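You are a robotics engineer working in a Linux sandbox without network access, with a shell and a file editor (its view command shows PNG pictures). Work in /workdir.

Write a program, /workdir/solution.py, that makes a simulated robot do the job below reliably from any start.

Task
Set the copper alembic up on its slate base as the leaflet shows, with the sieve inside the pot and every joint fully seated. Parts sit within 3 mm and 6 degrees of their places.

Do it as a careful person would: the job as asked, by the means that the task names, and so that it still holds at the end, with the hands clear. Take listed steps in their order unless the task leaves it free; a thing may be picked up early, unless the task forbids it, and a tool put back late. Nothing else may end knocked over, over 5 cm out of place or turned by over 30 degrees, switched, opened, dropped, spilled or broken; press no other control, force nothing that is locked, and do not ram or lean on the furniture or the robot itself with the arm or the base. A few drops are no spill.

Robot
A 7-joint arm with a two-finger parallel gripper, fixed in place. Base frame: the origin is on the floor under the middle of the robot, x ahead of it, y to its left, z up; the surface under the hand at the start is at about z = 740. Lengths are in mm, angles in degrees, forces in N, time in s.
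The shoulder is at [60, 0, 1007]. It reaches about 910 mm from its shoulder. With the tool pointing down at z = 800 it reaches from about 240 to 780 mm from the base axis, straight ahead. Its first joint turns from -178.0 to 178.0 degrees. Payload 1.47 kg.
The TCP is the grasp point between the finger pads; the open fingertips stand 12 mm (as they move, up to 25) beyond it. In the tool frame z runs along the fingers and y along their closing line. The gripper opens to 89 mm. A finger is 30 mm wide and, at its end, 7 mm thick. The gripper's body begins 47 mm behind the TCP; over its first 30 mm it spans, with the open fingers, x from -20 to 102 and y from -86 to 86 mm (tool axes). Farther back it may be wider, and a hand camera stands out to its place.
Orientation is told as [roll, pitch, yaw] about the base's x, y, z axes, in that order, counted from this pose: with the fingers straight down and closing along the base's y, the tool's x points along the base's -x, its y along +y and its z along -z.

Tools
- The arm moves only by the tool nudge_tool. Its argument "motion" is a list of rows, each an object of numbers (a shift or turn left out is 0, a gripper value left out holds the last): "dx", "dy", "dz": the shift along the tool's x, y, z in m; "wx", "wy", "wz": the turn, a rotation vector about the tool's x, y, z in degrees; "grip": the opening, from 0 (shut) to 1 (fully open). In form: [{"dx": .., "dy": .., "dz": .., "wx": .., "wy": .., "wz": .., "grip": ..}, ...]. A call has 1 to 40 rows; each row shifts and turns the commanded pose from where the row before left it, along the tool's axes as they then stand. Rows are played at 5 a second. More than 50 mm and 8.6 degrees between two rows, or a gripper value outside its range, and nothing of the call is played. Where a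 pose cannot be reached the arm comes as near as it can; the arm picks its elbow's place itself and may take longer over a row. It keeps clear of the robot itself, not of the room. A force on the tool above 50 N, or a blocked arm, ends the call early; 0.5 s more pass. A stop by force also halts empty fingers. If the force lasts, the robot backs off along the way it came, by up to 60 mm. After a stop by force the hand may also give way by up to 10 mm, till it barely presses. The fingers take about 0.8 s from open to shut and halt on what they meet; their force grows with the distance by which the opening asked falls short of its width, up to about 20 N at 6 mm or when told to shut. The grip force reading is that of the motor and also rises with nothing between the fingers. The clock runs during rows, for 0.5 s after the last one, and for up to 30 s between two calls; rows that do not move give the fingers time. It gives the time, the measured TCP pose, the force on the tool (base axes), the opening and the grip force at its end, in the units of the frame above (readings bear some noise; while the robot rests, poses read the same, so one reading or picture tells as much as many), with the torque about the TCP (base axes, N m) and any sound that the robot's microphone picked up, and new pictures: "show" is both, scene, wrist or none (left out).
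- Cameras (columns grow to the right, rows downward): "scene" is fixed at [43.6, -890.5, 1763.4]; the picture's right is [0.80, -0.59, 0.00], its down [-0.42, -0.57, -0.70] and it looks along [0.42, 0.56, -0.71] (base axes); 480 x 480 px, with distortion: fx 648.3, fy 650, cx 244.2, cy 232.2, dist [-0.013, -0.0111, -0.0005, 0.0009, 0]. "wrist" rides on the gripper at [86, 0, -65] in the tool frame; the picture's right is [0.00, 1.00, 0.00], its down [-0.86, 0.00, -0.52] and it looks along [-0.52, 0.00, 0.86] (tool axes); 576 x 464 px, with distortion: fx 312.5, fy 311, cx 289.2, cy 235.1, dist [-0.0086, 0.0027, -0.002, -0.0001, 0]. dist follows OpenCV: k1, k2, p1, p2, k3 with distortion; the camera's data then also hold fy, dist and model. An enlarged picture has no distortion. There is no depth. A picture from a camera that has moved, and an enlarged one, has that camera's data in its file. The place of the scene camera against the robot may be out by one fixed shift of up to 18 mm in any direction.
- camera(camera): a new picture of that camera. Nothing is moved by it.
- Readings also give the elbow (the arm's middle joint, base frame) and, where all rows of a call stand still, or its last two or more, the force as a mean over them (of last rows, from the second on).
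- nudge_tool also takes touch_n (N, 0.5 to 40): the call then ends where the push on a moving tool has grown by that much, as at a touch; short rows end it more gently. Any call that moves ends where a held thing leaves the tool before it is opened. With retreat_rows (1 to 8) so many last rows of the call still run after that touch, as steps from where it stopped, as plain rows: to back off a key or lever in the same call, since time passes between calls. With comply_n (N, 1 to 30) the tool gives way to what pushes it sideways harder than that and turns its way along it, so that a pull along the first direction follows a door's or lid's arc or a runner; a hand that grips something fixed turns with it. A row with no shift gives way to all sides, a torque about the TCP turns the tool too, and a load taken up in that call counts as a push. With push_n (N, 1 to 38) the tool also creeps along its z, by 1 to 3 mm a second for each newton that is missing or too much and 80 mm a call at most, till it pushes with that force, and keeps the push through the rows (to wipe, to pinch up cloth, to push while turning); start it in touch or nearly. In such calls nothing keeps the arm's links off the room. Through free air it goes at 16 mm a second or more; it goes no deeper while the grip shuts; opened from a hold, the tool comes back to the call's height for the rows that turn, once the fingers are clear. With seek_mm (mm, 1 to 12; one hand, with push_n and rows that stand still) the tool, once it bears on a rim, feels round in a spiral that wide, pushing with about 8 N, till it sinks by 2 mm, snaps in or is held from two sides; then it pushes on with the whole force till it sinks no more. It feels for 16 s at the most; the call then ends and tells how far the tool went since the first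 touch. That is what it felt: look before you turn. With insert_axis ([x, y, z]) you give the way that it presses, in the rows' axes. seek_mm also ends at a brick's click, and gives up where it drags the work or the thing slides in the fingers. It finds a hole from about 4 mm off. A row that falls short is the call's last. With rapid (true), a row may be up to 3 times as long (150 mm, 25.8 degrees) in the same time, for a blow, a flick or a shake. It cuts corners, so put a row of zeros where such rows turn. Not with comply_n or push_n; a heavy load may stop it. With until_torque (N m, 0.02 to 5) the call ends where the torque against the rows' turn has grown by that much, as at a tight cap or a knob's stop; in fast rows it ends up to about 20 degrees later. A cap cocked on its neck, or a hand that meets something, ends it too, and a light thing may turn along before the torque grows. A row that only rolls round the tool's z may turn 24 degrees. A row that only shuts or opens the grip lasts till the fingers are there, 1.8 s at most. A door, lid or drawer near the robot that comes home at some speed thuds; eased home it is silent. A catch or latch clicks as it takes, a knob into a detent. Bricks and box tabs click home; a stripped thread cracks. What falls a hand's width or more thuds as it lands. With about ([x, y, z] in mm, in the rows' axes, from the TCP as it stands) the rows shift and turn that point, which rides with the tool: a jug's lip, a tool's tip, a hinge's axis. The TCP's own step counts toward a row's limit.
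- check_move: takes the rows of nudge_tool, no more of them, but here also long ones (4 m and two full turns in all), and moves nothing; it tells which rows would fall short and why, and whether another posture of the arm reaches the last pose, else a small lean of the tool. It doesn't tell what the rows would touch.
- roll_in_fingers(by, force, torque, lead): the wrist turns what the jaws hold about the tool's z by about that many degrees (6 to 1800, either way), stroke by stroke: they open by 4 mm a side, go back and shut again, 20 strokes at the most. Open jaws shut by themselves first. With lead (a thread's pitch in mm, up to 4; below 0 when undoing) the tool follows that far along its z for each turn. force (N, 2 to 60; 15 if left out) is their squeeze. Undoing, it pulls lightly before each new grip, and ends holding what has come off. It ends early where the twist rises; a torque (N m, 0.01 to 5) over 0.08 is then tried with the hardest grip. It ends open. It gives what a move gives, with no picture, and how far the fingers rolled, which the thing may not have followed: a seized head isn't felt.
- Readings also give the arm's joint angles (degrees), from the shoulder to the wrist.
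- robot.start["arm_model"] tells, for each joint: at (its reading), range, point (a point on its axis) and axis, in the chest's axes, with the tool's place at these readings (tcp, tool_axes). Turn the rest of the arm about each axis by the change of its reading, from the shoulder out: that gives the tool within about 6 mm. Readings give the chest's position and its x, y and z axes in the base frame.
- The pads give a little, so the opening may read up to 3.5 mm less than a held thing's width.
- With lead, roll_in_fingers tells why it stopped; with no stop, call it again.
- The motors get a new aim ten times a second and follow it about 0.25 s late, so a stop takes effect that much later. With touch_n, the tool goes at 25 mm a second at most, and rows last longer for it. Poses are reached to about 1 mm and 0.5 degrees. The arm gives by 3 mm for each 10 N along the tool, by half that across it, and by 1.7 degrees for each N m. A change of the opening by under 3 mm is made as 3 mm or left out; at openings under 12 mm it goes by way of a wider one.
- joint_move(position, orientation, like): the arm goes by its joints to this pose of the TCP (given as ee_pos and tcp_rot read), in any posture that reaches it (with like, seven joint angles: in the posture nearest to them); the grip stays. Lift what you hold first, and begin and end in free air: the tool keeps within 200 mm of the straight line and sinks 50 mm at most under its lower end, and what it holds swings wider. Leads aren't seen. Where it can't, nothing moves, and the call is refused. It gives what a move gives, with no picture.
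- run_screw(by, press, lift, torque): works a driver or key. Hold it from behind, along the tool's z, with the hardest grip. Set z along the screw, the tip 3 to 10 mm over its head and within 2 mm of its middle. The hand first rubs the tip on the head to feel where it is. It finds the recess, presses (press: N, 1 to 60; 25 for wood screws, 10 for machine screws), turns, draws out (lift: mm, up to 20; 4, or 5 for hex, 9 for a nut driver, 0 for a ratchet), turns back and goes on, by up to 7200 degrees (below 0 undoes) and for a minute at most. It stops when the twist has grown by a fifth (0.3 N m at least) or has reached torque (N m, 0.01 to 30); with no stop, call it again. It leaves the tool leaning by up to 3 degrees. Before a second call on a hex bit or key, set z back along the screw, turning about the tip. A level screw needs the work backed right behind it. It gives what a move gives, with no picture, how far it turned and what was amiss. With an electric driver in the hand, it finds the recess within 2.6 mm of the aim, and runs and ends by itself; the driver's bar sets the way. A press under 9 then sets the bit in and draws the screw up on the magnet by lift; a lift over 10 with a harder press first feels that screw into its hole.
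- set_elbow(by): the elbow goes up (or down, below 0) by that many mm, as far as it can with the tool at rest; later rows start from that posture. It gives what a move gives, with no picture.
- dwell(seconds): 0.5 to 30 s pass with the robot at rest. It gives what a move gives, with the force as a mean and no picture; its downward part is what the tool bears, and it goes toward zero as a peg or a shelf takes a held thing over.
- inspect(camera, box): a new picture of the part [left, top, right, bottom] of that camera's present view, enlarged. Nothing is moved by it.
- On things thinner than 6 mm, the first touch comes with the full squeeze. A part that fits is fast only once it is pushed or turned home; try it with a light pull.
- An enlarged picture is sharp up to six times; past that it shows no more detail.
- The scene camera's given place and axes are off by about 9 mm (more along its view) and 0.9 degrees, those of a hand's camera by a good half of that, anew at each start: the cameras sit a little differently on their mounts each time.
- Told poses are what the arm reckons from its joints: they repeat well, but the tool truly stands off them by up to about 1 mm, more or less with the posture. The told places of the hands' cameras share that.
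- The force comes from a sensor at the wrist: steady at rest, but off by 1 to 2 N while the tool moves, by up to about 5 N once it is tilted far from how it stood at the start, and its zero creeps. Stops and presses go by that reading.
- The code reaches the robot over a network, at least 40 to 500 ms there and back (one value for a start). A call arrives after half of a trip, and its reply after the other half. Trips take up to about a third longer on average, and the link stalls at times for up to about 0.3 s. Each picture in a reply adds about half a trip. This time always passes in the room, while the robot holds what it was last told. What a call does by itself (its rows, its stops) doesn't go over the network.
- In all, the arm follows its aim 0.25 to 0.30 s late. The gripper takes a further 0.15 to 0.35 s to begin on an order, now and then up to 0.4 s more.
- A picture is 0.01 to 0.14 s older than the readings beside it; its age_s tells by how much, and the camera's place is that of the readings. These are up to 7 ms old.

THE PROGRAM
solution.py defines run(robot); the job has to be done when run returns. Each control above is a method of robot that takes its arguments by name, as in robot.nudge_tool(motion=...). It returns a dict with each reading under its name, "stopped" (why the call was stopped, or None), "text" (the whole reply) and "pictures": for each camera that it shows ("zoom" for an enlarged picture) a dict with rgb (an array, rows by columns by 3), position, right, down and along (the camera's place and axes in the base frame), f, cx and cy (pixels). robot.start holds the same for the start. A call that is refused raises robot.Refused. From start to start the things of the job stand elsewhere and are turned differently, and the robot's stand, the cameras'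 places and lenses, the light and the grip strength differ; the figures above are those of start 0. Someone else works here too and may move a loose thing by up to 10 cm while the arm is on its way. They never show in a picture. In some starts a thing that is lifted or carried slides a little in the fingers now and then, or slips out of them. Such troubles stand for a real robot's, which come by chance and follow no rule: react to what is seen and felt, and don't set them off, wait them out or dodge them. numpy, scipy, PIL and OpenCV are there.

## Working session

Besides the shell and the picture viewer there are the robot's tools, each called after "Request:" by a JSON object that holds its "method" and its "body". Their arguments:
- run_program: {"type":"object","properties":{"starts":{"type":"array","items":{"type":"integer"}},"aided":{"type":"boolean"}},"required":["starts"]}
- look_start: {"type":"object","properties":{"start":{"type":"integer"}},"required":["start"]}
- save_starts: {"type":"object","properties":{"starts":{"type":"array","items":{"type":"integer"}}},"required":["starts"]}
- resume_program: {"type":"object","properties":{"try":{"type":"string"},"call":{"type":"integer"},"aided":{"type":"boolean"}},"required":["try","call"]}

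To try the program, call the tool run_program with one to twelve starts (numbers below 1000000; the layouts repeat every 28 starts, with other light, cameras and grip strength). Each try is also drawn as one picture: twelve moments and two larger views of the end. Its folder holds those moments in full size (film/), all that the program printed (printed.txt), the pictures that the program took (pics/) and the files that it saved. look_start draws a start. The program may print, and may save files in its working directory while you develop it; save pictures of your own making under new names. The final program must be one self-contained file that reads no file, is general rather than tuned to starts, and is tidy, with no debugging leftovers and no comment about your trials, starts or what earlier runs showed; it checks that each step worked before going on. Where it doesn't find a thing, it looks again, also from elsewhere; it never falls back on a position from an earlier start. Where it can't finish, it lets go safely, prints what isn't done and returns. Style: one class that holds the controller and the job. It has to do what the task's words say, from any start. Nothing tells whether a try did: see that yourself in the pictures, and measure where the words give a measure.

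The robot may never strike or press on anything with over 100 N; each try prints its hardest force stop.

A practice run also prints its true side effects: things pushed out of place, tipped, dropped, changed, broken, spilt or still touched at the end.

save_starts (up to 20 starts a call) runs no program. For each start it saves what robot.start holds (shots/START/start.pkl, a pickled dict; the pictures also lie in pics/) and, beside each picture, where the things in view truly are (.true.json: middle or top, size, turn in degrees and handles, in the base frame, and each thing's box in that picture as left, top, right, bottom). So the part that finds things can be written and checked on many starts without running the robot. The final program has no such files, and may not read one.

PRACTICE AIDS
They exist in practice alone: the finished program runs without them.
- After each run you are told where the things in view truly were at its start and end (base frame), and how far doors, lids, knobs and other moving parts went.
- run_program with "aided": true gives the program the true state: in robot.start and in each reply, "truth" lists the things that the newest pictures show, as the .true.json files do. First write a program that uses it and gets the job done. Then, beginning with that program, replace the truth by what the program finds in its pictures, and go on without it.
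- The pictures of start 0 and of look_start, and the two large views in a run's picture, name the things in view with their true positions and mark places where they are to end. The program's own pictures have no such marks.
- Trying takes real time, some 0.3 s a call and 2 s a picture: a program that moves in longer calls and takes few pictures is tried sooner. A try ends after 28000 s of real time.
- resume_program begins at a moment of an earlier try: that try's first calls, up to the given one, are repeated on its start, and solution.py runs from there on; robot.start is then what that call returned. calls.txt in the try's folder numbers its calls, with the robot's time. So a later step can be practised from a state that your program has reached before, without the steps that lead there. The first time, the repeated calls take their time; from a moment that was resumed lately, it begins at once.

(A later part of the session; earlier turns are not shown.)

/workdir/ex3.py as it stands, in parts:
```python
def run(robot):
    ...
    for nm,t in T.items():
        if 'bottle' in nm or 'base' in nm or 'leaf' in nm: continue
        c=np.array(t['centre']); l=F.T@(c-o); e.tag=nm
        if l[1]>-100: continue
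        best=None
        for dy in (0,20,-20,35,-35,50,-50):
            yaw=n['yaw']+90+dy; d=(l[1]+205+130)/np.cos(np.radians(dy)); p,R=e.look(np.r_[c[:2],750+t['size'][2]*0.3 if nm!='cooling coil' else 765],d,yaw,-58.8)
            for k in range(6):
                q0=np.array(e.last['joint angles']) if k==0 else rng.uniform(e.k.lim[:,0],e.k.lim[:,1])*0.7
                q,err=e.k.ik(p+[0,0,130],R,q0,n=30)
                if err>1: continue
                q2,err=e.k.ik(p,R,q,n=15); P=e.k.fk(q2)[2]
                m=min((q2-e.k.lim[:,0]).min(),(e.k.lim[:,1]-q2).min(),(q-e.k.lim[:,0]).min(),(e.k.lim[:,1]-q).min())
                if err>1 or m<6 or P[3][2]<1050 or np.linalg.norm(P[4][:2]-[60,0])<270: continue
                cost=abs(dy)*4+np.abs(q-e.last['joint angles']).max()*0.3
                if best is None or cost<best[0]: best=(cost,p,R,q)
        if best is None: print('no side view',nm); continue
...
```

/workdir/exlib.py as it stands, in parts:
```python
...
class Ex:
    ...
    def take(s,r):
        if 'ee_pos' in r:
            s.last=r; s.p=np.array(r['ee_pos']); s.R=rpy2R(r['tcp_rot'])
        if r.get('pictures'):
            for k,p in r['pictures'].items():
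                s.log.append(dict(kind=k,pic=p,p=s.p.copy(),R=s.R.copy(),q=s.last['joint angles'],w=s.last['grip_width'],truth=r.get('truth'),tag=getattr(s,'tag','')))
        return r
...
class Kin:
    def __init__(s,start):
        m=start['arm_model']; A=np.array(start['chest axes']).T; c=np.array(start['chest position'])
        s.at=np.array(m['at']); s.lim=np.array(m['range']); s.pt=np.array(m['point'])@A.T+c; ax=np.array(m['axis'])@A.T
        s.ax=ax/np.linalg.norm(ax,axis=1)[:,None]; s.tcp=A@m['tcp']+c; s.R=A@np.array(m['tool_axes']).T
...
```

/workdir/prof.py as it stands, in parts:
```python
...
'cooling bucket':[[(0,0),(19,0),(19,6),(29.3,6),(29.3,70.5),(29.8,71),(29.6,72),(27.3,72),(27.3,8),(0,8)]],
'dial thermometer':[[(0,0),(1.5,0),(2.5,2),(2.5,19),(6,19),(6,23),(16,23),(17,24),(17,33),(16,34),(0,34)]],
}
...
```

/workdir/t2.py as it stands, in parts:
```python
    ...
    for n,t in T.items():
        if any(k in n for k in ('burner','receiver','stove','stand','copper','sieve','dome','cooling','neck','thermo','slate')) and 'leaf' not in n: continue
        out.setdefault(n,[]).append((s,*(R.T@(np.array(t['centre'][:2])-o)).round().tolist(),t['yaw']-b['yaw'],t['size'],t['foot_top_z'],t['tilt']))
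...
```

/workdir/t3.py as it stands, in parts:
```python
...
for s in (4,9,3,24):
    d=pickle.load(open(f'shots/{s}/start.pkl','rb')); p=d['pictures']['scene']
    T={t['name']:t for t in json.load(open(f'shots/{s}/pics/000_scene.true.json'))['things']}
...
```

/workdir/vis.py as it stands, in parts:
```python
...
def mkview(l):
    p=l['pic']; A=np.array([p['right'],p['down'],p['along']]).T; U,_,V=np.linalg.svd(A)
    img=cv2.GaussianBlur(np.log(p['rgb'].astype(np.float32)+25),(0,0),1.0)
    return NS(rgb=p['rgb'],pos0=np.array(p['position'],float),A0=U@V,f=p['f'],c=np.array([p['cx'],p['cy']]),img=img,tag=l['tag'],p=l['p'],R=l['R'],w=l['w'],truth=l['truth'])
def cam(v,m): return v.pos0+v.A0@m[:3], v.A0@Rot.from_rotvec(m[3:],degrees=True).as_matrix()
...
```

View /workdir/tmp/a.png

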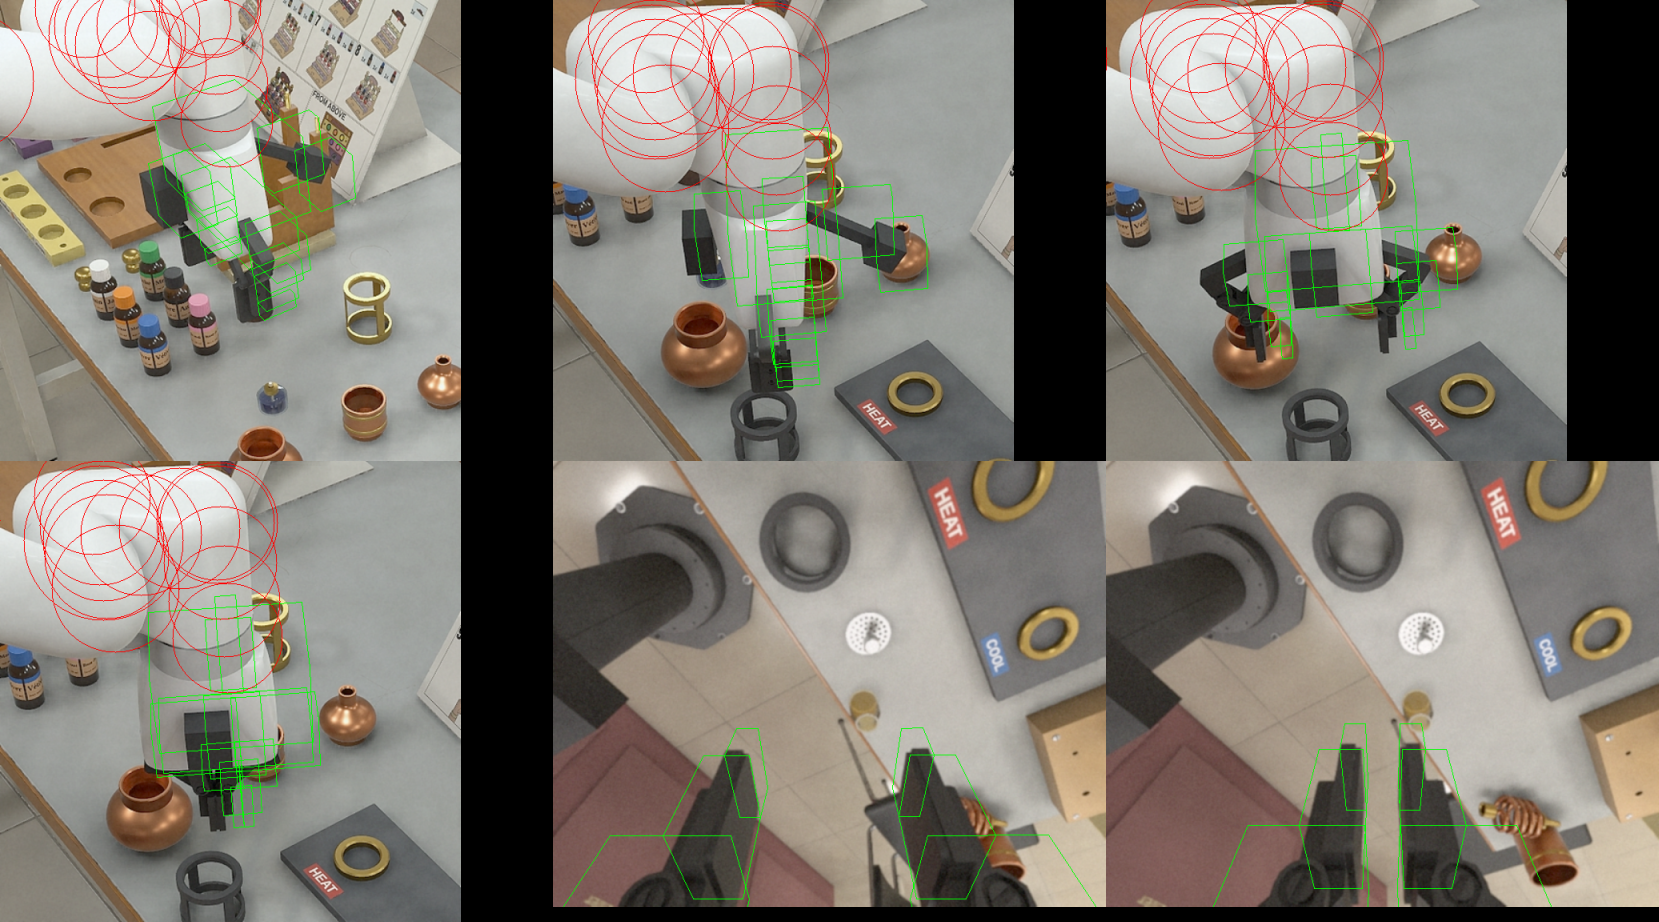

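```bash
cd /workdir; cat > core.py <<'EOF'
"""Sets the copper alembic up on its slate base, in the order of the leaflet.

Every part is found by laying its known outline over pictures of the hand camera, whose mount is
first measured on the slate. Lengths are in mm, angles in degrees, poses are 4 x 4 matrices.
"""
import itertools
from types import SimpleNamespace as Record

import cv2
import numpy as np
from numpy.linalg import inv, norm
from scipy import ndimage
from scipy.interpolate import CubicSpline
from scipy.spatial.transform import Rotation

UP = np.array([0.0, 0.0, 1.0])
TOOL_DOWN = np.diag([-1.0, 1.0, -1.0, 1.0])
FULL_OPENING = 88.9
TABLE_HEIGHT = 740.0


# ---------------------------------------------------------------- geometry

def frame(place=(0, 0, 0), turn=(0, 0, 0)):
    """The pose with this origin and rotation vector."""
    pose = np.eye(4)
    pose[:3, :3] = Rotation.from_rotvec(np.array(turn, float), degrees=True).as_matrix()
    pose[:3, 3] = place
    return pose


def spin(angle):
    return frame(turn=(0, 0, angle))


def raised(pose, height):
    return frame(UP * height) @ pose


def mapped(pose, points):
    return np.asarray(points, float) @ pose[:3, :3].T + pose[:3, 3]


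def turn_of(pose):
    return Rotation.from_matrix(pose[..., :3, :3]).as_rotvec(degrees=True)


def bearing(vector):
    return np.degrees(np.arctan2(vector[..., 1], vector[..., 0]))


def lean(pose):
    return np.degrees(np.arccos(np.clip(pose[2, 2], -1, 1)))


def unit(vectors):
    return vectors / np.maximum(norm(vectors, axis=-1, keepdims=True), 1e-9)


def circle(radius, height, count=10, x=0.0):
    angle = np.arange(count) * 2 * np.pi / count
    return np.c_[x + radius * np.cos(angle), radius * np.sin(angle), np.full(count, height)]


def lattice(box, step):
    """Points that fill the box (x0, x1, y0, y1, z0, z1) at about this spacing."""
    axes = [np.linspace(a, b, int(np.ceil((b - a) / step)) + 1) for a, b in zip(box[::2], box[1::2])]
    return np.stack(np.meshgrid(*axes), -1).reshape(-1, 3)


def box_distance(points, box):
    beyond = np.maximum(np.array(box[::2]) - points, points - np.array(box[1::2]))
    return norm(np.maximum(beyond, 0), axis=-1) + np.minimum(beyond.max(-1), 0)


# ---------------------------------------------------------------- shapes

def lathe(section, x=0.0):
    """A round body from its closed (radius, height) section: up the outside, down the inside."""
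    corner = np.array(section, float)
    side = np.roll(corner, -1, 0) - corner
    normal = unit(np.c_[side[:, 1], -side[:, 0]])
    walls = [np.r_[a + d * (k + 0.5) / n, m]
             for a, d, m in zip(corner, side, normal) if abs(m[0]) > 0.3 and a[0] > 0
             for n in [round(norm(d) / 2)] for k in range(n)]
    solid = np.zeros((520, 200), np.uint8)
    cv2.fillPoly(solid, [np.round((corner + [0, 5]) * 64).astype(np.int32)], 1, shift=4)
    return Record(origin=np.array([x, 0, 0]), corner=corner, normal=normal,
                  walls=np.reshape(walls, (-1, 4)), solid=cv2.erode(solid, np.ones((5, 5), np.uint8)))


def rectangle(x0, x1, y0, y1, z):
    corners = [(x0, y0, z), (x1, y0, z), (x1, y1, z), (x0, y1, z)]
    return list(zip(corners, corners[1:] + corners[:1]))


def shape(lathes=(), tube=None, lines=(), boxes=(), colours=(), **facts):
    """A thing's model: round bodies, a bent tube, straight edges, blocks and coloured spots."""
    skin = [lattice(box, 8) for box in boxes]
    for body in lathes:
        rings = np.r_[body.corner, body.walls[::3, :2]]
        skin += [circle(r, z, max(3, int(r)), body.origin[0]) for r, z in rings]
    if tube:
        skin += [tube[0][::2] + tube[1] * offset for offset in np.r_[np.eye(3), -np.eye(3)]]
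    skin = np.vstack(skin)
    skin = skin[np.unique(np.round(skin / 5), axis=0, return_index=True)[1]]
    bounds = np.c_[skin.min(0), skin.max(0)].ravel()
    return Record(lathes=lathes, tube=tube, lines=np.array(lines, float), colours=colours, skin=skin,
                  bounds=bounds, middle=(bounds[::2] + bounds[1::2]) / 2, height=bounds[5], **facts)


def lathe_outline(body, eye):
    """Points and tangents of the creases and silhouettes that face the eye."""
    points, tangents = [], []
    for (r, z), after, before in zip(body.corner, body.normal, np.roll(body.normal, 1, 0)):
        if r > 0:
            ring = circle(r, z, int(np.clip(4 * r, 24, 96)))
            out = ring[:, :2] / r
            reach = out @ eye[:2] - r
            front = [n[0] * reach + n[1] * (eye[2] - z) > 0 for n in (before, after)]
            keep = (front[0] != front[1]) | (front[0] & (before @ after < 0.8))
            points.append(ring[keep])
            tangents.append(np.c_[-out[:, 1], out[:, 0], 0 * reach][keep])
    r, z, nr, nz = body.walls.T
    cosine = (nr * r + nz * (z - eye[2])) / (nr * max(norm(eye[:2]), 1e-6))
    keep = np.abs(cosine) < 0.95
    for side in (1, -1):
        angle = np.arctan2(eye[1], eye[0]) + side * np.arccos(cosine[keep])
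        out = np.c_[np.cos(angle), np.sin(angle)]
        points.append(np.c_[r[keep, None] * out, z[keep]])
        tangents.append(np.c_[-nz[keep, None] * out, nr[keep]])
    return np.vstack(points), np.vstack(tangents)


def hidden(model, points, eye):
    """Which of the points the model hides from the eye."""
    ray = unit(eye - points)
    found = np.zeros(len(points), bool)
    for body in model.lathes:
        path = (points - body.origin)[:, None] + ray[:, None] * np.arange(0.5, 120, 0.9)[:, None]
        column = np.minimum(np.hypot(path[..., 0], path[..., 1]) * 4 + 0.5, 199).astype(int)
        row = np.clip((path[..., 2] + 5) * 4 + 0.5, 0, 519).astype(int)
        found |= body.solid[row, column].any(1)
    if model.tube:
        offset = model.tube[0] - points[:, None]
        ahead = np.einsum("ijk,ik->ij", offset, ray)
        found |= ((ahead > -1) & ((offset ** 2).sum(2) - ahead ** 2 < (0.85 * model.tube[1]) ** 2)).any(1)
    for box in model.boxes if hasattr(model, "boxes") else ():
        pass
    return found


def outline(model, eye):
    """Points and tangents of all the edges of a model that the eye sees, in the model's frame."""
    pieces = []
    for body in model.lathes:
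        points, tangents = lathe_outline(body, eye - body.origin)
        pieces.append((points + body.origin, tangents))
    if model.tube:
        line, radius = model.tube
        along = unit(np.gradient(line, axis=0))
        across = unit(np.cross(along, eye - line))
        pieces += [(line + side * radius * across, along) for side in (1, -1)]
    for a, b in model.lines:
        share = np.linspace(0.05, 0.95, int(norm(b - a) / 4))[:, None]
        pieces.append((a + share * (b - a), unit(b - a) + 0 * share))
    points, tangents = (np.vstack(column) for column in zip(*pieces))
    keep = ~hidden(model, points, eye)
    return points[keep], tangents[keep]


def coil_line():
    turns = np.arange(0, 5.5, 0.022)
    radius = 20 * np.clip(np.minimum(turns, 5.5 - turns) / 0.6, 0, 1)
    angle = 2 * np.pi * turns
    return np.c_[radius * np.cos(angle), radius * np.sin(angle), 34 + 10 * turns]


def neck_line():
    knots = np.array([(-58, 68), (-45, 75), (-25, 79), (-5, 76), (15, 69), (35, 58), (50, 44), (60, 28), (65, 14)])
    length = np.r_[0, np.cumsum(norm(np.diff(knots, axis=0), axis=1))]
    x, z = CubicSpline(length, knots)(np.arange(0, length[-1], 1.5)).T
    return np.c_[x, 0 * x, z]


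def ring(inner, outer, x):
    return lathe([(inner, 14), (outer, 14), (outer, 20), (inner, 20)], x)


HEAT, COOL = -65.0, 65.0

# The slate's frame: x from the HEAT ring to the COOL ring, y away from the labels, z = 0 on the table.
FIXTURES = {
    "slate": shape(
        [ring(17.7, 25.8, HEAT), ring(15.7, 23.8, COOL)], lines=rectangle(-120, 120, -55, 55, 13.8),
        boxes=[(-120, 120, -55, 55, 14, 14)],
        colours=[("red", lattice((-80, -50, -48, -40, 14, 14), 15)),
                 ("blue", lattice((50, 80, -48, -40, 14, 14), 15)),
                 ("brass", np.r_[circle(22, 22, 6, HEAT), circle(20, 22, 6, COOL)])]),
    "rest": shape(
        lines=rectangle(-85, 85, -65, 45, 30), boxes=[(-85, 85, -65, 45, 30, 30), (-85, -45, 0, 40, 30, 72)]),
    "leaflet": shape(
        lines=rectangle(-210, 210, 0, 328, 0), boxes=[(-210, 210, 0, 328, 0, 0)]),
}

# grip: where the fingertips' middle goes; width: the part's width there; on: what bears it;
# seat: its origin in the slate's frame once it is home; depth: how far its joint is slid in.
PARTS = {
    "burner": shape(
        [lathe([(0, 0), (16, 0), (17, 1), (17, 19.5), (14, 23.5), (8, 25), (8, 30.6), (2, 33.5), (2, 36.6), (0, 36.6)])],
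        colours=[("blue", circle(12, 15)), ("brass", circle(5, 31.5, 6))],
        grip=(0, 0, 10.5), width=34, on=["slate"], seat=(HEAT, 0, 14), depth=8),
    "receiver": shape(
        [lathe([(0, 0), (14, 0), (15, 1), (15, 24), (10, 32), (10, 38.5), (11, 39), (11, 40), (8.5, 40),
                (8.5, 32), (13.5, 23.5), (13.5, 2), (0, 2)])],
        colours=[("brass", circle(7, 12))],
        grip=(0, 0, 11), width=30, on=["slate"], seat=(COOL, 0, 14), depth=8),
    "stove": shape(
        [lathe([(26.5, 0), (29.5, 0), (29.5, 10), (26.5, 10)]),
         lathe([(20.7, 44), (29.5, 44), (29.5, 52), (22.7, 52), (20.7, 50)])],
        colours=[("dark", circle(25.5, 51, 16))],
        grip=(0, 0, 32), width=59, on=["slate"], seat=(HEAT, 0, 14), depth=37),
    "stand": shape(
        [lathe([(24.5, 0), (27.5, 0), (27.5, 10), (24.5, 10)]),
         lathe([(19.7, 58), (27.5, 58), (27.5, 66), (21.7, 66), (19.7, 64)])],
        colours=[("brass", circle(24, 65, 16))],
        grip=(0, 0, 46), width=55, on=["slate"], seat=(COOL, 0, 14), depth=40),
    "pot": shape(
        [lathe([(0, 0), (20, 0), (20, 6), (27, 7), (33, 11.5), (38.5, 18.5), (40.6, 26), (40.3, 31), (39, 36.5),
                (36, 42), (31, 47.5), (24, 52.3), (24, 66), (24.5, 68), (22.7, 68), (21.2, 66.5), (21.2, 50), (0, 50)])],
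        colours=[("copper", np.r_[circle(36, 40), circle(28, 49)])],
        grip=(0, 0, 54), width=48.5, on=["stove"], seat=(HEAT, 0, 60), depth=6),
    "bucket": shape(
        [lathe([(4.2, 0), (19, 0), (19, 6), (29.3, 6), (29.3, 70), (29.7, 72), (27.3, 72), (27.3, 9), (7.3, 9),
                (4.2, 6)])],
        colours=[("copper", np.r_[circle(25, 68), circle(15, 50)])],
        grip=(0, 0, 44), width=59, on=["stand"], seat=(COOL, 0, 74), depth=6),
    "sieve": shape(
        [lathe([(0, 0), (20.5, 0), (20.5, 2), (2.5, 2), (2.5, 20), (7, 20), (7, 31), (6, 32), (0, 32)])],
        colours=[("dotted", circle(14, 2))],
        grip=(0, 0, 21), width=14, on=["pot"], seat=(HEAT, 0, 110), depth=18),
    "coil": shape(
        [lathe([(0, 0), (2.5, 0), (3.5, 2), (3.5, 26), (11, 26), (11, 29.5), (0, 29.5)]),
         lathe([(0, 93), (6, 93), (10, 98), (10, 112), (7.5, 112), (6, 110.5), (6, 101), (0, 101)])],
        tube=(coil_line(), 3.0),
        colours=[("copper", lattice((-12, 12, -12, 12, 45, 80), 24)),
                 ("brass", lattice((-3, 3, -3, 3, 101, 109), 8)), ("brass", lattice((0, 0, 0, 0, 6, 28), 7))],
        grip=(0, 0, 99), width=20, on=["bucket"], seat=(COOL, 0, 57), depth=89),
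    "column": shape(
        [lathe([(18, 0), (20.5, 0), (20.5, 10), (24, 10), (24, 44), (24.4, 46), (22.7, 46), (21.2, 44.5),
                (21.2, 12), (18, 12)])],
        colours=[("copper", circle(22, 43, 16))],
        grip=(0, 0, 20), width=48.5, on=["pot"], seat=(HEAT, 0, 118), depth=25),
    "dome": shape(
        [lathe([(0, 0), (20.5, 0), (20.5, 10), (24, 10), (27, 14), (29, 19), (29.3, 23), (28, 27.7), (24.5, 32.5),
                (18.5, 37), (12, 41), (8.7, 45), (8.7, 58), (7.2, 58), (5.7, 56.3), (5.7, 30), (0, 30)])],
        colours=[("copper", np.r_[circle(25, 31), circle(15, 39)])],
        grip=(0, 0, 45.5), width=17.4, on=["column"], seat=(HEAT, 0, 154), depth=10),
    "neck": shape(
        [lathe([(0, 43), (5, 43), (5, 52), (8.5, 52), (8.5, 57), (7.5, 57), (7.5, 85), (4.7, 85), (3.2, 83.5),
                (3.2, 60), (0, 60)], HEAT),
         lathe([(0, 0), (5, 0), (5, 9), (8.5, 9), (8.5, 14), (0, 14)], COOL)],
        tube=(neck_line(), 5.5), colours=[("copper", neck_line()[::8])],
        grip=(0, 0, 60), width=11, on=["dome", "coil"], seat=(0, 0, 160), depth=9),
    "thermometer": shape(
        [lathe([(0, 0), (1.5, 0), (2.5, 2), (2.5, 19), (6, 19), (6, 23), (16, 23), (17, 24), (17, 33), (16, 34),
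                (0, 34)])],
        colours=[("pale", circle(9, 34))],
        grip=(0, 0, 19), width=34, on=["neck"], seat=(HEAT, 0, 226), depth=19),
}
MODELS = {**FIXTURES, **PARTS}
NECK_IN_REST = frame((0, 20, 21))
COIL_LYING = frame((0, 0, 23), (0, 90, 0)) @ frame((0, 0, -56))


def fingertip(opening):
    """How far the fingertips stand beyond the TCP: they swing on links."""
    return np.sqrt(55 ** 2 - (opening / 2 - 9) ** 2) - 30


def hand_boxes(opening):
    """The hand in the tool frame: the two fingers first, then knuckles, body and camera."""
    tip, half = fingertip(opening), opening / 2
    links = [(half, half + 8, tip - 14, tip), (half, half + 15, tip - 42, tip - 14),
             (half - 2, half + 28, tip - 62, tip - 42), (half - 2, max(half + 42, 62), -82, tip - 60)]
    fingers = [(-15, 15, *sorted((side * a, side * b)), c, d) for a, b, c, d in links for side in (1, -1)]
    return fingers + [(-24, 24, -56, 56, -80, -47), (-38, 38, -56, 56, -150, -80), (68, 104, -18, 18, -90, -47),
                      (30, 80, -8, 8, -130, -75), (-64, -30, -20, 20, -125, -75)]


# ---------------------------------------------------------------- pictures

def camera_frame(picture):
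    pose = frame(picture["position"])
    axes = np.array([picture["right"], picture["down"], picture["along"]]).T
    pose[:3, :3] = Rotation.from_matrix(axes).as_matrix()
    return pose


def pixels(view, local):
    return view.centre + view.focal * local[..., :2] / np.maximum(local[..., 2:], 1.0)


def read_at(image, where):
    """The image's values at these pixels, zero outside."""
    column, row = np.round(np.moveaxis(where, -1, 0)).astype(int)
    inside = (column >= 0) & (row >= 0) & (column < image.shape[1]) & (row < image.shape[0])
    return image[row * inside, column * inside] * inside


def edge_profiles(view, where, normals, offsets):
    """How strong an edge runs across each normal, at these offsets along it (0 to 1)."""
    def sample(shift):
        spots = where[:, None] + normals[:, None] * (offsets + shift)[:, None]
        return cv2.remap(view.image, spots.astype(np.float32), None, cv2.INTER_LINEAR,
                         borderMode=cv2.BORDER_REPLICATE)
    step = norm(sample(0.75) - sample(-0.75), axis=2)
    return step ** 2 / (step ** 2 + 0.15 ** 2)


def ramp(value, low, high):
    return np.clip((value - low) / (high - low), 0, 1)


def colour_maps(view, table_colour):
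    """How much each pixel looks like each material, judged against the colour of the table."""
    tint = view.image - table_colour
    light, warm, yellow = tint.mean(2), tint[..., 0] - tint[..., 1], tint[..., 1] - tint[..., 2]
    grey = ramp(np.hypot(warm, yellow), 0.25, 0.12)
    specks = cv2.morphologyEx(light, cv2.MORPH_BLACKHAT, np.ones((7, 7), np.uint8))
    return {"copper": ramp(warm, 0.12, 0.28) * ramp(warm - 0.6 * yellow, -0.05, 0.08),
            "brass": ramp(yellow, 0.15, 0.35) * ramp(0.6 * yellow - warm, -0.05, 0.08),
            "red": ramp(warm - yellow, 0.15, 0.35), "blue": ramp(-yellow, 0.06, 0.2),
            "dark": grey * ramp(light, -0.35, -0.65), "pale": grey * ramp(light, -0.5, -0.2),
            "dotted": grey * ramp(cv2.blur(specks, (7, 7)), 0.01, 0.05)}


# ---------------------------------------------------------------- the job

class AlembicBuilder:
    """Moves the arm, finds the parts and puts the still together."""

    def __init__(self, robot):
        self.robot = robot
        start = robot.start
        self.note(start)
        self.aim = self.tool
        arm, chest = start["arm_model"], frame(start["chest position"])
        chest[:3, :3] = np.array(start["chest axes"]).T
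        self.pivots = mapped(chest, arm["point"])
        self.axles = unit(np.array(arm["axis"]) @ chest[:3, :3].T)
        self.zero_angles, self.zero_tool = np.array(arm["at"]), self.tool
        self.limits = np.array(arm["range"]) + [12, -12]
        self.limits[3] = 28, 165
        lens = start["pictures"]["wrist"]
        self.lens = Record(focal=lens["f"], centre=np.array([lens["cx"], lens["cy"]]),
                           size=np.array(lens["rgb"].shape[1::-1]))
        self.mount = inv(self.tool) @ camera_frame(lens)
        self.skew = np.eye(4)
        self.table = TABLE_HEIGHT
        self.table_colour = None
        self.places = {}
        self.done = []
        self.held = self.in_hand = None
        self.random = np.random.default_rng(0)

    # ------------------------------------------------------------ arm model

    def forward(self, angles):
        """Tool poses, joint points and joint axes for rows of joint angles."""
        link = np.tile(np.eye(4), (len(angles), 1, 1))
        points, axes = [], []
        for pivot, axle, change in zip(self.pivots, self.axles, (angles - self.zero_angles).T):
            points.append(link[:, :3, :3] @ pivot + link[:, :3, 3])
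            axes.append(link[:, :3, :3] @ axle)
            joint = np.tile(np.eye(4), (len(angles), 1, 1))
            joint[:, :3, :3] = Rotation.from_rotvec(np.outer(change, axle), degrees=True).as_matrix()
            joint[:, :3, 3] = pivot - joint[:, :3, :3] @ pivot
            link = link @ joint
        return link @ self.zero_tool, np.stack(points, 1), np.stack(axes, 1)

    def postures(self, goals, near=None):
        """Joint angles for tool poses, elbow up or near the given ones, and which poses they reach."""
        goals = np.array(goals)
        if near is None:
            angles = np.tile([0.0, 20, 0, 100, 0, 50, 0], (len(goals), 1))
            angles[:, 0] = bearing(goals[:, :3, 3] - 150 * goals[:, :3, 2] - self.pivots[0])
            angles[:, 6] = (angles[:, 0] - bearing(goals[:, :3, 1]) + 90) % 360 - 180
        else:
            angles = np.broadcast_to(near, (len(goals), 7))
        low, high = self.limits.T
        for step in range(32):
            angles = np.clip(angles, low, high)
            tool, points, axes = self.forward(angles)
            miss = np.c_[(goals - tool)[:, :3, 3] / 5, turn_of(goals @ tool.transpose(0, 2, 1) * np.pad(np.ones((3, 3)), (0, 1))
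                                                              if False else goals[:, :3, :3] @ tool[:, :3, :3].transpose(0, 2, 1))]
            jacobian = np.concatenate([np.radians(np.cross(axes, tool[:, None, :3, 3] - points)) / 5, axes], 2)
            pull = -0.4 * angles * [0, 0, 1, 0, 0.3, 0, 0] * (near is None and step < 22)
            free = np.ones_like(angles)
            for _ in range(2):
                part = jacobian * free[..., None]
                rest = miss - np.einsum("nj,njk->nk", pull, part)
                push = np.linalg.solve(part.transpose(0, 2, 1) @ part + 1e-3 * np.eye(6), rest[..., None])
                change = pull * free + (part @ push)[..., 0]
                free = free * ~(((angles <= low) & (change < 0)) | ((angles >= high) & (change > 0)))
            angles = angles + change / np.maximum(1, np.abs(change).max(1, keepdims=True) / 25)
        apart = norm(points[:, 5, :2] - self.pivots[0, :2], axis=1)
        return angles, (norm(miss, axis=1) < 0.15) & (apart > 190) & (points[:, 3, 2] > self.pivots[0, 2] + 40)

    def obstacles(self, but=()):
        clouds = [mapped(pose, MODELS[name].skin) for name, pose in self.places.items() if name not in but]
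        return np.vstack(clouds + [self.clutter if hasattr(self, "clutter") else np.zeros((1, 3))])

    def clearances(self, angles, opening, cloud, laden=False):
        """For each posture, the room round the hand, the arm and, if laden, the part in the hand."""
        boxes = hand_boxes(opening)
        corners = np.vstack([lattice(box, 1e3) for box in boxes[2:]])
        room = []
        for tool, point, axis in zip(*self.forward(angles)):
            local = mapped(inv(tool), cloud)
            local = local[norm(local, axis=1) < 260]
            gaps = [box_distance(local, box).min(initial=200) for box in boxes]
            gaps.append(2 * (mapped(tool, corners)[:, 2].min() - self.table))
            if laden:
                load = PARTS[self.held]
                gaps.append(box_distance(mapped(inv(self.in_hand), local), load.bounds).min(initial=200))
                gaps.append(mapped(tool @ self.in_hand, load.skin)[:, 2].min() - self.table)
            flange, wrist = mapped(tool, [(0, 0, -150), (0, 0, -250)])
            bulge = point[5] - 70 * axis[5]
            for a, b, radius in ((flange, wrist, 42), (wrist, point[5], 45), (point[5] + 20 * axis[5], bulge, 45),
                                 (bulge, (point[5] + point[3]) / 2 - 40 * axis[5], 48), (point[5], point[3], 55)):
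                share = np.clip((cloud - a) @ (b - a) / ((b - a) @ (b - a)), 0, 1)
                gaps.append(min(norm(cloud - a - share[:, None] * (b - a), axis=1).min(), min(a[2], b[2]) - self.table) - radius)
            room.append(min(gaps))
        return np.array(room)

    def choose(self, options, opening, cloud, laden=False, wanted=30):
        """The best of the options (cost, tool poses, tag) by its cost, reach and room, or None."""
        cost = np.array([option[0] for option in options], float)
        stages, able = [], True
        for poses in zip(*(option[1] for option in options)):
            angles, reached = self.postures(poses, stages[-1] if stages else None)
            stages.append(angles)
            able = able & reached
        stages = np.stack(stages, 1)
        cost += (np.abs(stages[:, 0] - self.angles) @ [0, 0, 0, 0, 0, 0, 0.02]
                 + (np.abs(stages) @ [0, 0, 0.1, 0, 0.04, 0, 0]).max(1)
                 + (np.maximum(np.abs(stages[..., 6]) - 135, 0) * 0.2
                    + np.maximum(45 - stages[..., 3], 0) * 0.6
                    + np.maximum(15 - np.abs(stages[..., 5]), 0) * 0.4).max(1))
        best = None
        for index in np.argsort(cost):
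            if able[index] and (best is None or cost[index] < best.cost):
                room = self.clearances(stages[index], opening, cloud, laden).min()
                total = cost[index] + 0.08 * max(wanted - room, 0) ** 2
                if room > 2 and (best is None or total < best.cost):
                    best = Record(cost=total, poses=options[index][1], tag=options[index][2],
                                  angles=stages[index], room=room)
        return best

    # ------------------------------------------------------------ moving

    def note(self, reply):
        self.tool = frame(reply["ee_pos"]) @ frame(
            turn=Rotation.from_euler("xyz", reply["tcp_rot"], degrees=True).as_rotvec(degrees=True)) @ TOOL_DOWN
        self.angles, self.force = np.array(reply["joint angles"]), np.array(reply["force"])
        self.opening, self.stopped = reply["grip_width"], reply["stopped"]

    def play(self, poses, **options):
        """Takes the tool through the poses, a row each. False if that ended early."""
        for first in range(0, len(poses), 40):
            rows = []
            for pose in poses[first:first + 40]:
                step = inv(self.aim) @ pose
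                rows.append(dict(zip(("dx", "dy", "dz", "wx", "wy", "wz"),
                                     np.r_[step[:3, 3] / 1000, turn_of(step)].tolist())))
                self.aim = pose
            self.note(self.robot.nudge_tool(motion=rows, **options))
            lag = inv(self.aim) @ self.tool
            if self.stopped or norm(lag[:3, 3]) > 5 or norm(turn_of(lag)) > 2:
                self.aim = self.tool
                return False
        return True

    def slide(self, goal, pace=15.0, **options):
        """A straight move at that many mm a row."""
        step = inv(self.aim) @ goal
        count = int(max(norm(step[:3, 3]) / pace, norm(turn_of(step)) / 4) + 1)
        shares = np.arange(1, count + 1) / count
        if "touch_n" not in options:
            shares = np.r_[shares[0] / 3, shares[:-1], 1 - 0.3 / count, 1, 1]
        return self.play([self.aim @ frame(step[:3, 3] * s, turn_of(step) * s) for s in shares], **options)

    def settle(self, goal):
        """Corrects the aim until the tool reads the goal."""
        for _ in range(3):
            miss = inv(self.tool) @ goal
            if norm(miss[:3, 3]) < 0.7 and norm(turn_of(miss)) < 0.4:
                return
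            self.play([self.aim @ frame(0.7 * miss[:3, 3], 0.7 * turn_of(miss))] * 2)
            self.aim = goal

    def grip(self, opening):
        self.note(self.robot.nudge_tool(motion=[{"grip": float(np.clip(opening / FULL_OPENING, 0, 1))}]))
        self.note(self.robot.dwell(seconds=0.5))

    def route(self, target):
        """Postures from here to the target: straight if there is room, else over the things."""
        cloud, laden = self.obstacles(), self.held is not None
        ends = np.array([self.angles, target])
        needed = min(30, 0.8 * self.clearances(ends, self.opening, cloud, laden).min())
        best = (-np.inf, ends)
        for rise in (0, 50, 100, 150, 200, 260, 320):
            corners = [ends[0]]
            tools = self.forward(ends)[0]
            level = tools[:, 2, 3].min() + rise
            for tool, angles in zip(tools, ends):
                if tool[2, 3] < level - 1:
                    inward = unit((self.pivots[0] - tool[:3, 3]) * [1, 1, 0])
                    lifted = [frame(inward * pull + UP * (level - tool[2, 3])) @ tool for pull in (0, 30, 60, 100, 150, -50)]
                    found, reached = self.postures(lifted, angles)
                    corners += list(found[reached][:1])
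            corners = np.array(corners + [ends[1]])
            path = np.vstack([np.linspace(a, b, int(np.abs(b - a)[:6].max() / 2.5 + abs(b - a)[6] / 15) + 2)
                              for a, b in zip(corners, corners[1:])])
            room = self.clearances(path, self.opening, cloud, laden).min()
            if room > best[0]:
                best = room, corners
            if room >= needed:
                break
        return best

    def travel(self, goal, target):
        """Brings the tool to the goal and the arm into the target posture, clear of everything."""
        room, corners = self.route(target)
        if room < 1:
            return False
        for a, b in zip(corners, corners[1:]):
            probe = self.forward(np.linspace(a, b, 21))[0]
            steps = inv(probe[:-1]) @ probe[1:]
            count = int(max(norm(steps[:, :3, 3], axis=1).max() / 1.4, norm(turn_of(steps), axis=1).max() / 0.26)) + 3
            shares = np.r_[0, np.cumsum(np.minimum(np.minimum(np.arange(count), np.arange(count)[::-1]) + 1, 3))]
            shares = shares[1:] / shares[-1]
            poses = self.forward(a + shares[:, None] * (b - a))[0]
            if not self.sweep(poses) and (self.stopped or not self.swing(poses[-1], b)):
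                return False
        if np.abs(self.angles - target).max() > 15 and not self.swing(goal, target):
            return False
        return self.slide(goal)

    def sweep(self, poses):
        for first in range(0, len(poses), 40):
            rows = []
            for pose in poses[first:first + 40]:
                step = inv(self.aim) @ pose
                rows.append(dict(zip(("dx", "dy", "dz", "wx", "wy", "wz"),
                                     np.r_[step[:3, 3] / 1000, turn_of(step)].tolist())))
                self.aim = pose
            self.note(self.robot.nudge_tool(motion=rows))
            lag = inv(self.aim) @ self.tool
            if self.stopped or norm(lag[:3, 3]) > 12 or norm(turn_of(lag)) > 4:
                self.aim = self.tool
                return False
        return True

    def swing(self, goal, target):
        """Goes to the goal by the joints."""
        orientation = Rotation.from_matrix((goal @ TOOL_DOWN)[:3, :3]).as_euler("xyz", degrees=True)
        try:
            self.note(self.robot.joint_move(position=goal[:3, 3].tolist(), orientation=orientation.tolist(),
                                            like=target.tolist()))
        except self.robot.Refused:
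            return False
        self.aim = self.tool if self.stopped else goal
        return not self.stopped

    # ------------------------------------------------------------ seeing

    def snap(self, points=None, margin=8.0):
        """A picture by the hand camera, enlarged round the points if some are given."""
        low, high = np.zeros(2), self.lens.size
        if points is not None:
            local = mapped(inv(self.tool @ self.mount @ self.skew), points)
            spots = pixels(self.lens, local)
            half = np.ptp(spots, axis=0) / 2 + margin * self.lens.focal / local[:, 2].mean()
            half = self.lens.size / 2 * np.clip((2 * half / self.lens.size).max(), 0.2, 1)
            middle = np.clip((spots.min(0) + spots.max(0)) / 2, half, self.lens.size - half)
            low, high = middle - half, middle + half
        box = [int(round(value)) for value in (*low, *high)]
        picture = self.robot.inspect(camera="wrist", box=box)["pictures"]["zoom"]
        view = Record(told=camera_frame(picture), focal=picture["f"], centre=np.array([picture["cx"], picture["cy"]]),
                      image=cv2.GaussianBlur(np.log(picture["rgb"].astype(np.float32) + 25), (0, 0), 1.0))
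        view.clear = np.pad(np.ones(np.array(view.image.shape[:2]) - 8, np.uint8), 4)
        for box in hand_boxes(self.opening)[:6]:
            corners = pixels(view, mapped(inv(self.mount @ self.skew), lattice(box, 1e3)))
            cv2.fillConvexPoly(view.clear, cv2.convexHull(corners.astype(np.int32)), 0)
        view.load = self.held and (self.held, self.tool @ self.in_hand)
        return view

    def vantage(self, point, distance, options):
        """Aims the camera at the point; options are (cost, tool orientation) pairs."""
        sight = mapped(self.mount @ self.skew, (0, -0.1 * distance, distance))
        plan = self.choose([(cost, [frame(point) @ turn @ frame(-sight)], None) for cost, turn in options],
                           self.opening, self.obstacles(), self.held is not None, wanted=45)
        return plan is not None and self.travel(plan.poses[0], plan.angles[0])

    def look_down(self, point, distance):
        """A whole picture of the point from as nearly straight above as the arm allows."""
        options = []
        for yaw, pitch in itertools.product(range(0, 360, 20), (-15, 0, 13, 26, 40, 55)):
            options.append((0.5 * abs(pitch - 26), spin(yaw) @ frame(turn=(0, pitch, 0)) @ TOOL_DOWN))
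        return [self.snap()] if self.vantage(point, distance, options) else []

    def edges_in(self, name, pose, view):
        """The edges of a thing that show in a view: places, pixels, normals and the image's pull on them."""
        camera = view.told @ self.skew
        points, tangents = outline(MODELS[name], mapped(inv(pose), camera[:3, 3]))
        points, tangents = mapped(pose, points), tangents @ pose[:3, :3].T
        keep = read_at(view.clear, pixels(view, mapped(inv(camera), points))) > 0
        for other, place in [*self.places.items(), *([view.load] if view.load else [])]:
            if other != name and other in PARTS and norm(place[:3, 3] - pose[:3, 3]) < 200:
                keep[keep] = ~hidden(PARTS[other], mapped(inv(place), points[keep]), mapped(inv(place), camera[:3, 3]))
        points, tangents = points[keep], tangents[keep]
        local = mapped(inv(camera), points)
        where = pixels(view, local)
        along = unit(pixels(view, mapped(inv(camera), points + 0.1 * tangents)) - where)
        normals = np.c_[along[:, 1], -along[:, 0]]
        slope = np.c_[normals, -(normals * local[:, :2]).sum(1) / local[:, 2]] * view.focal / local[:, 2:]
        return points, where, normals, slope @ camera[:3, :3].T

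    def fit(self, name, pose, views, slack, about=None, reach=4.0, mount_slack=(0,) * 6):
        """Moves a pose till the thing's edges lie on the pictures' edges; gives it and how well they do.

        slack tells how far the pose may be out, as shifts and turns in the frame `about`; mount_slack
        tells the same of the camera's mount, which is then corrected too.
        """
        about = frame(pose[:3, 3]) if about is None else about
        spread = np.r_[slack, mount_slack].astype(float)
        free, total = spread > 0, np.zeros(12)
        offsets = np.linspace(-2, 2, 41)
        support = 0.0
        for level in (1, 0.5, 0.25, 0.12, 0, 0):
            rows, strength = [], []
            for view in views:
                points, where, normals, slope = self.edges_in(name, pose, view)
                if len(points) < 10:
                    continue
                width = max(level * reach * norm(slope, axis=1).mean(), 2.0)
                blocks = []
                for sign, hinge in ((1, about), (-1, view.told @ self.skew)):
                    pull = sign * slope @ hinge[:3, :3] / width
                    blocks += [pull, np.radians(np.cross(mapped(inv(hinge), points), pull))]
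                rows.append(np.hstack(blocks)[:, free])
                fine = int(width / 8) + 1
                profile = edge_profiles(view, where, normals, np.linspace(-2, 2, 40 * fine + 1) * width)
                strength.append(ndimage.maximum_filter1d(profile, fine, axis=1)[:, ::fine])
            if not rows:
                return pose, 0.0
            rows, strength = np.vstack(rows), np.vstack(strength)
            prior, drift = np.diag(spread[free] ** -2.0), total[free]
            scatter = np.linalg.cholesky(inv(rows.T @ rows / len(rows) * 2 * free.sum() + prior))
            guesses = np.r_[np.zeros((1, free.sum())), self.random.normal(size=(1500 if level else 0, free.sum())) @ scatter.T]
            cells = np.clip(guesses @ rows.T * 10 + 20.5, 0, 40).astype(int)
            merit = ndimage.gaussian_filter1d(strength, 1.0, axis=1)[np.arange(len(rows)), cells].mean(1)
            change = guesses[np.argmax(merit - 0.004 * (((guesses + drift) / spread[free]) ** 2).sum(1))]
            for _ in range(12):
                share = strength ** 2 * np.exp(-0.5 * ((offsets - (rows @ change)[:, None]) / (0.25 if level else 0.5)) ** 2)
                mass = share.sum(1) + 1e-9
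                weighted = rows.T * (mass / (mass + 1.0)) * 0.5
                change = np.linalg.solve(weighted @ rows + prior, weighted @ (share @ offsets / mass) - prior @ drift)
            step = np.zeros(12)
            step[free] = change
            total += step
            move = about @ frame(step[:3], step[3:6]) @ inv(about)
            pose, about, self.skew = move @ pose, move @ about, self.skew @ frame(step[6:9], step[9:])
            support = strength[:, 15:26].max(1).mean()
        return pose, support
EOF
```

```text
(no output)
```

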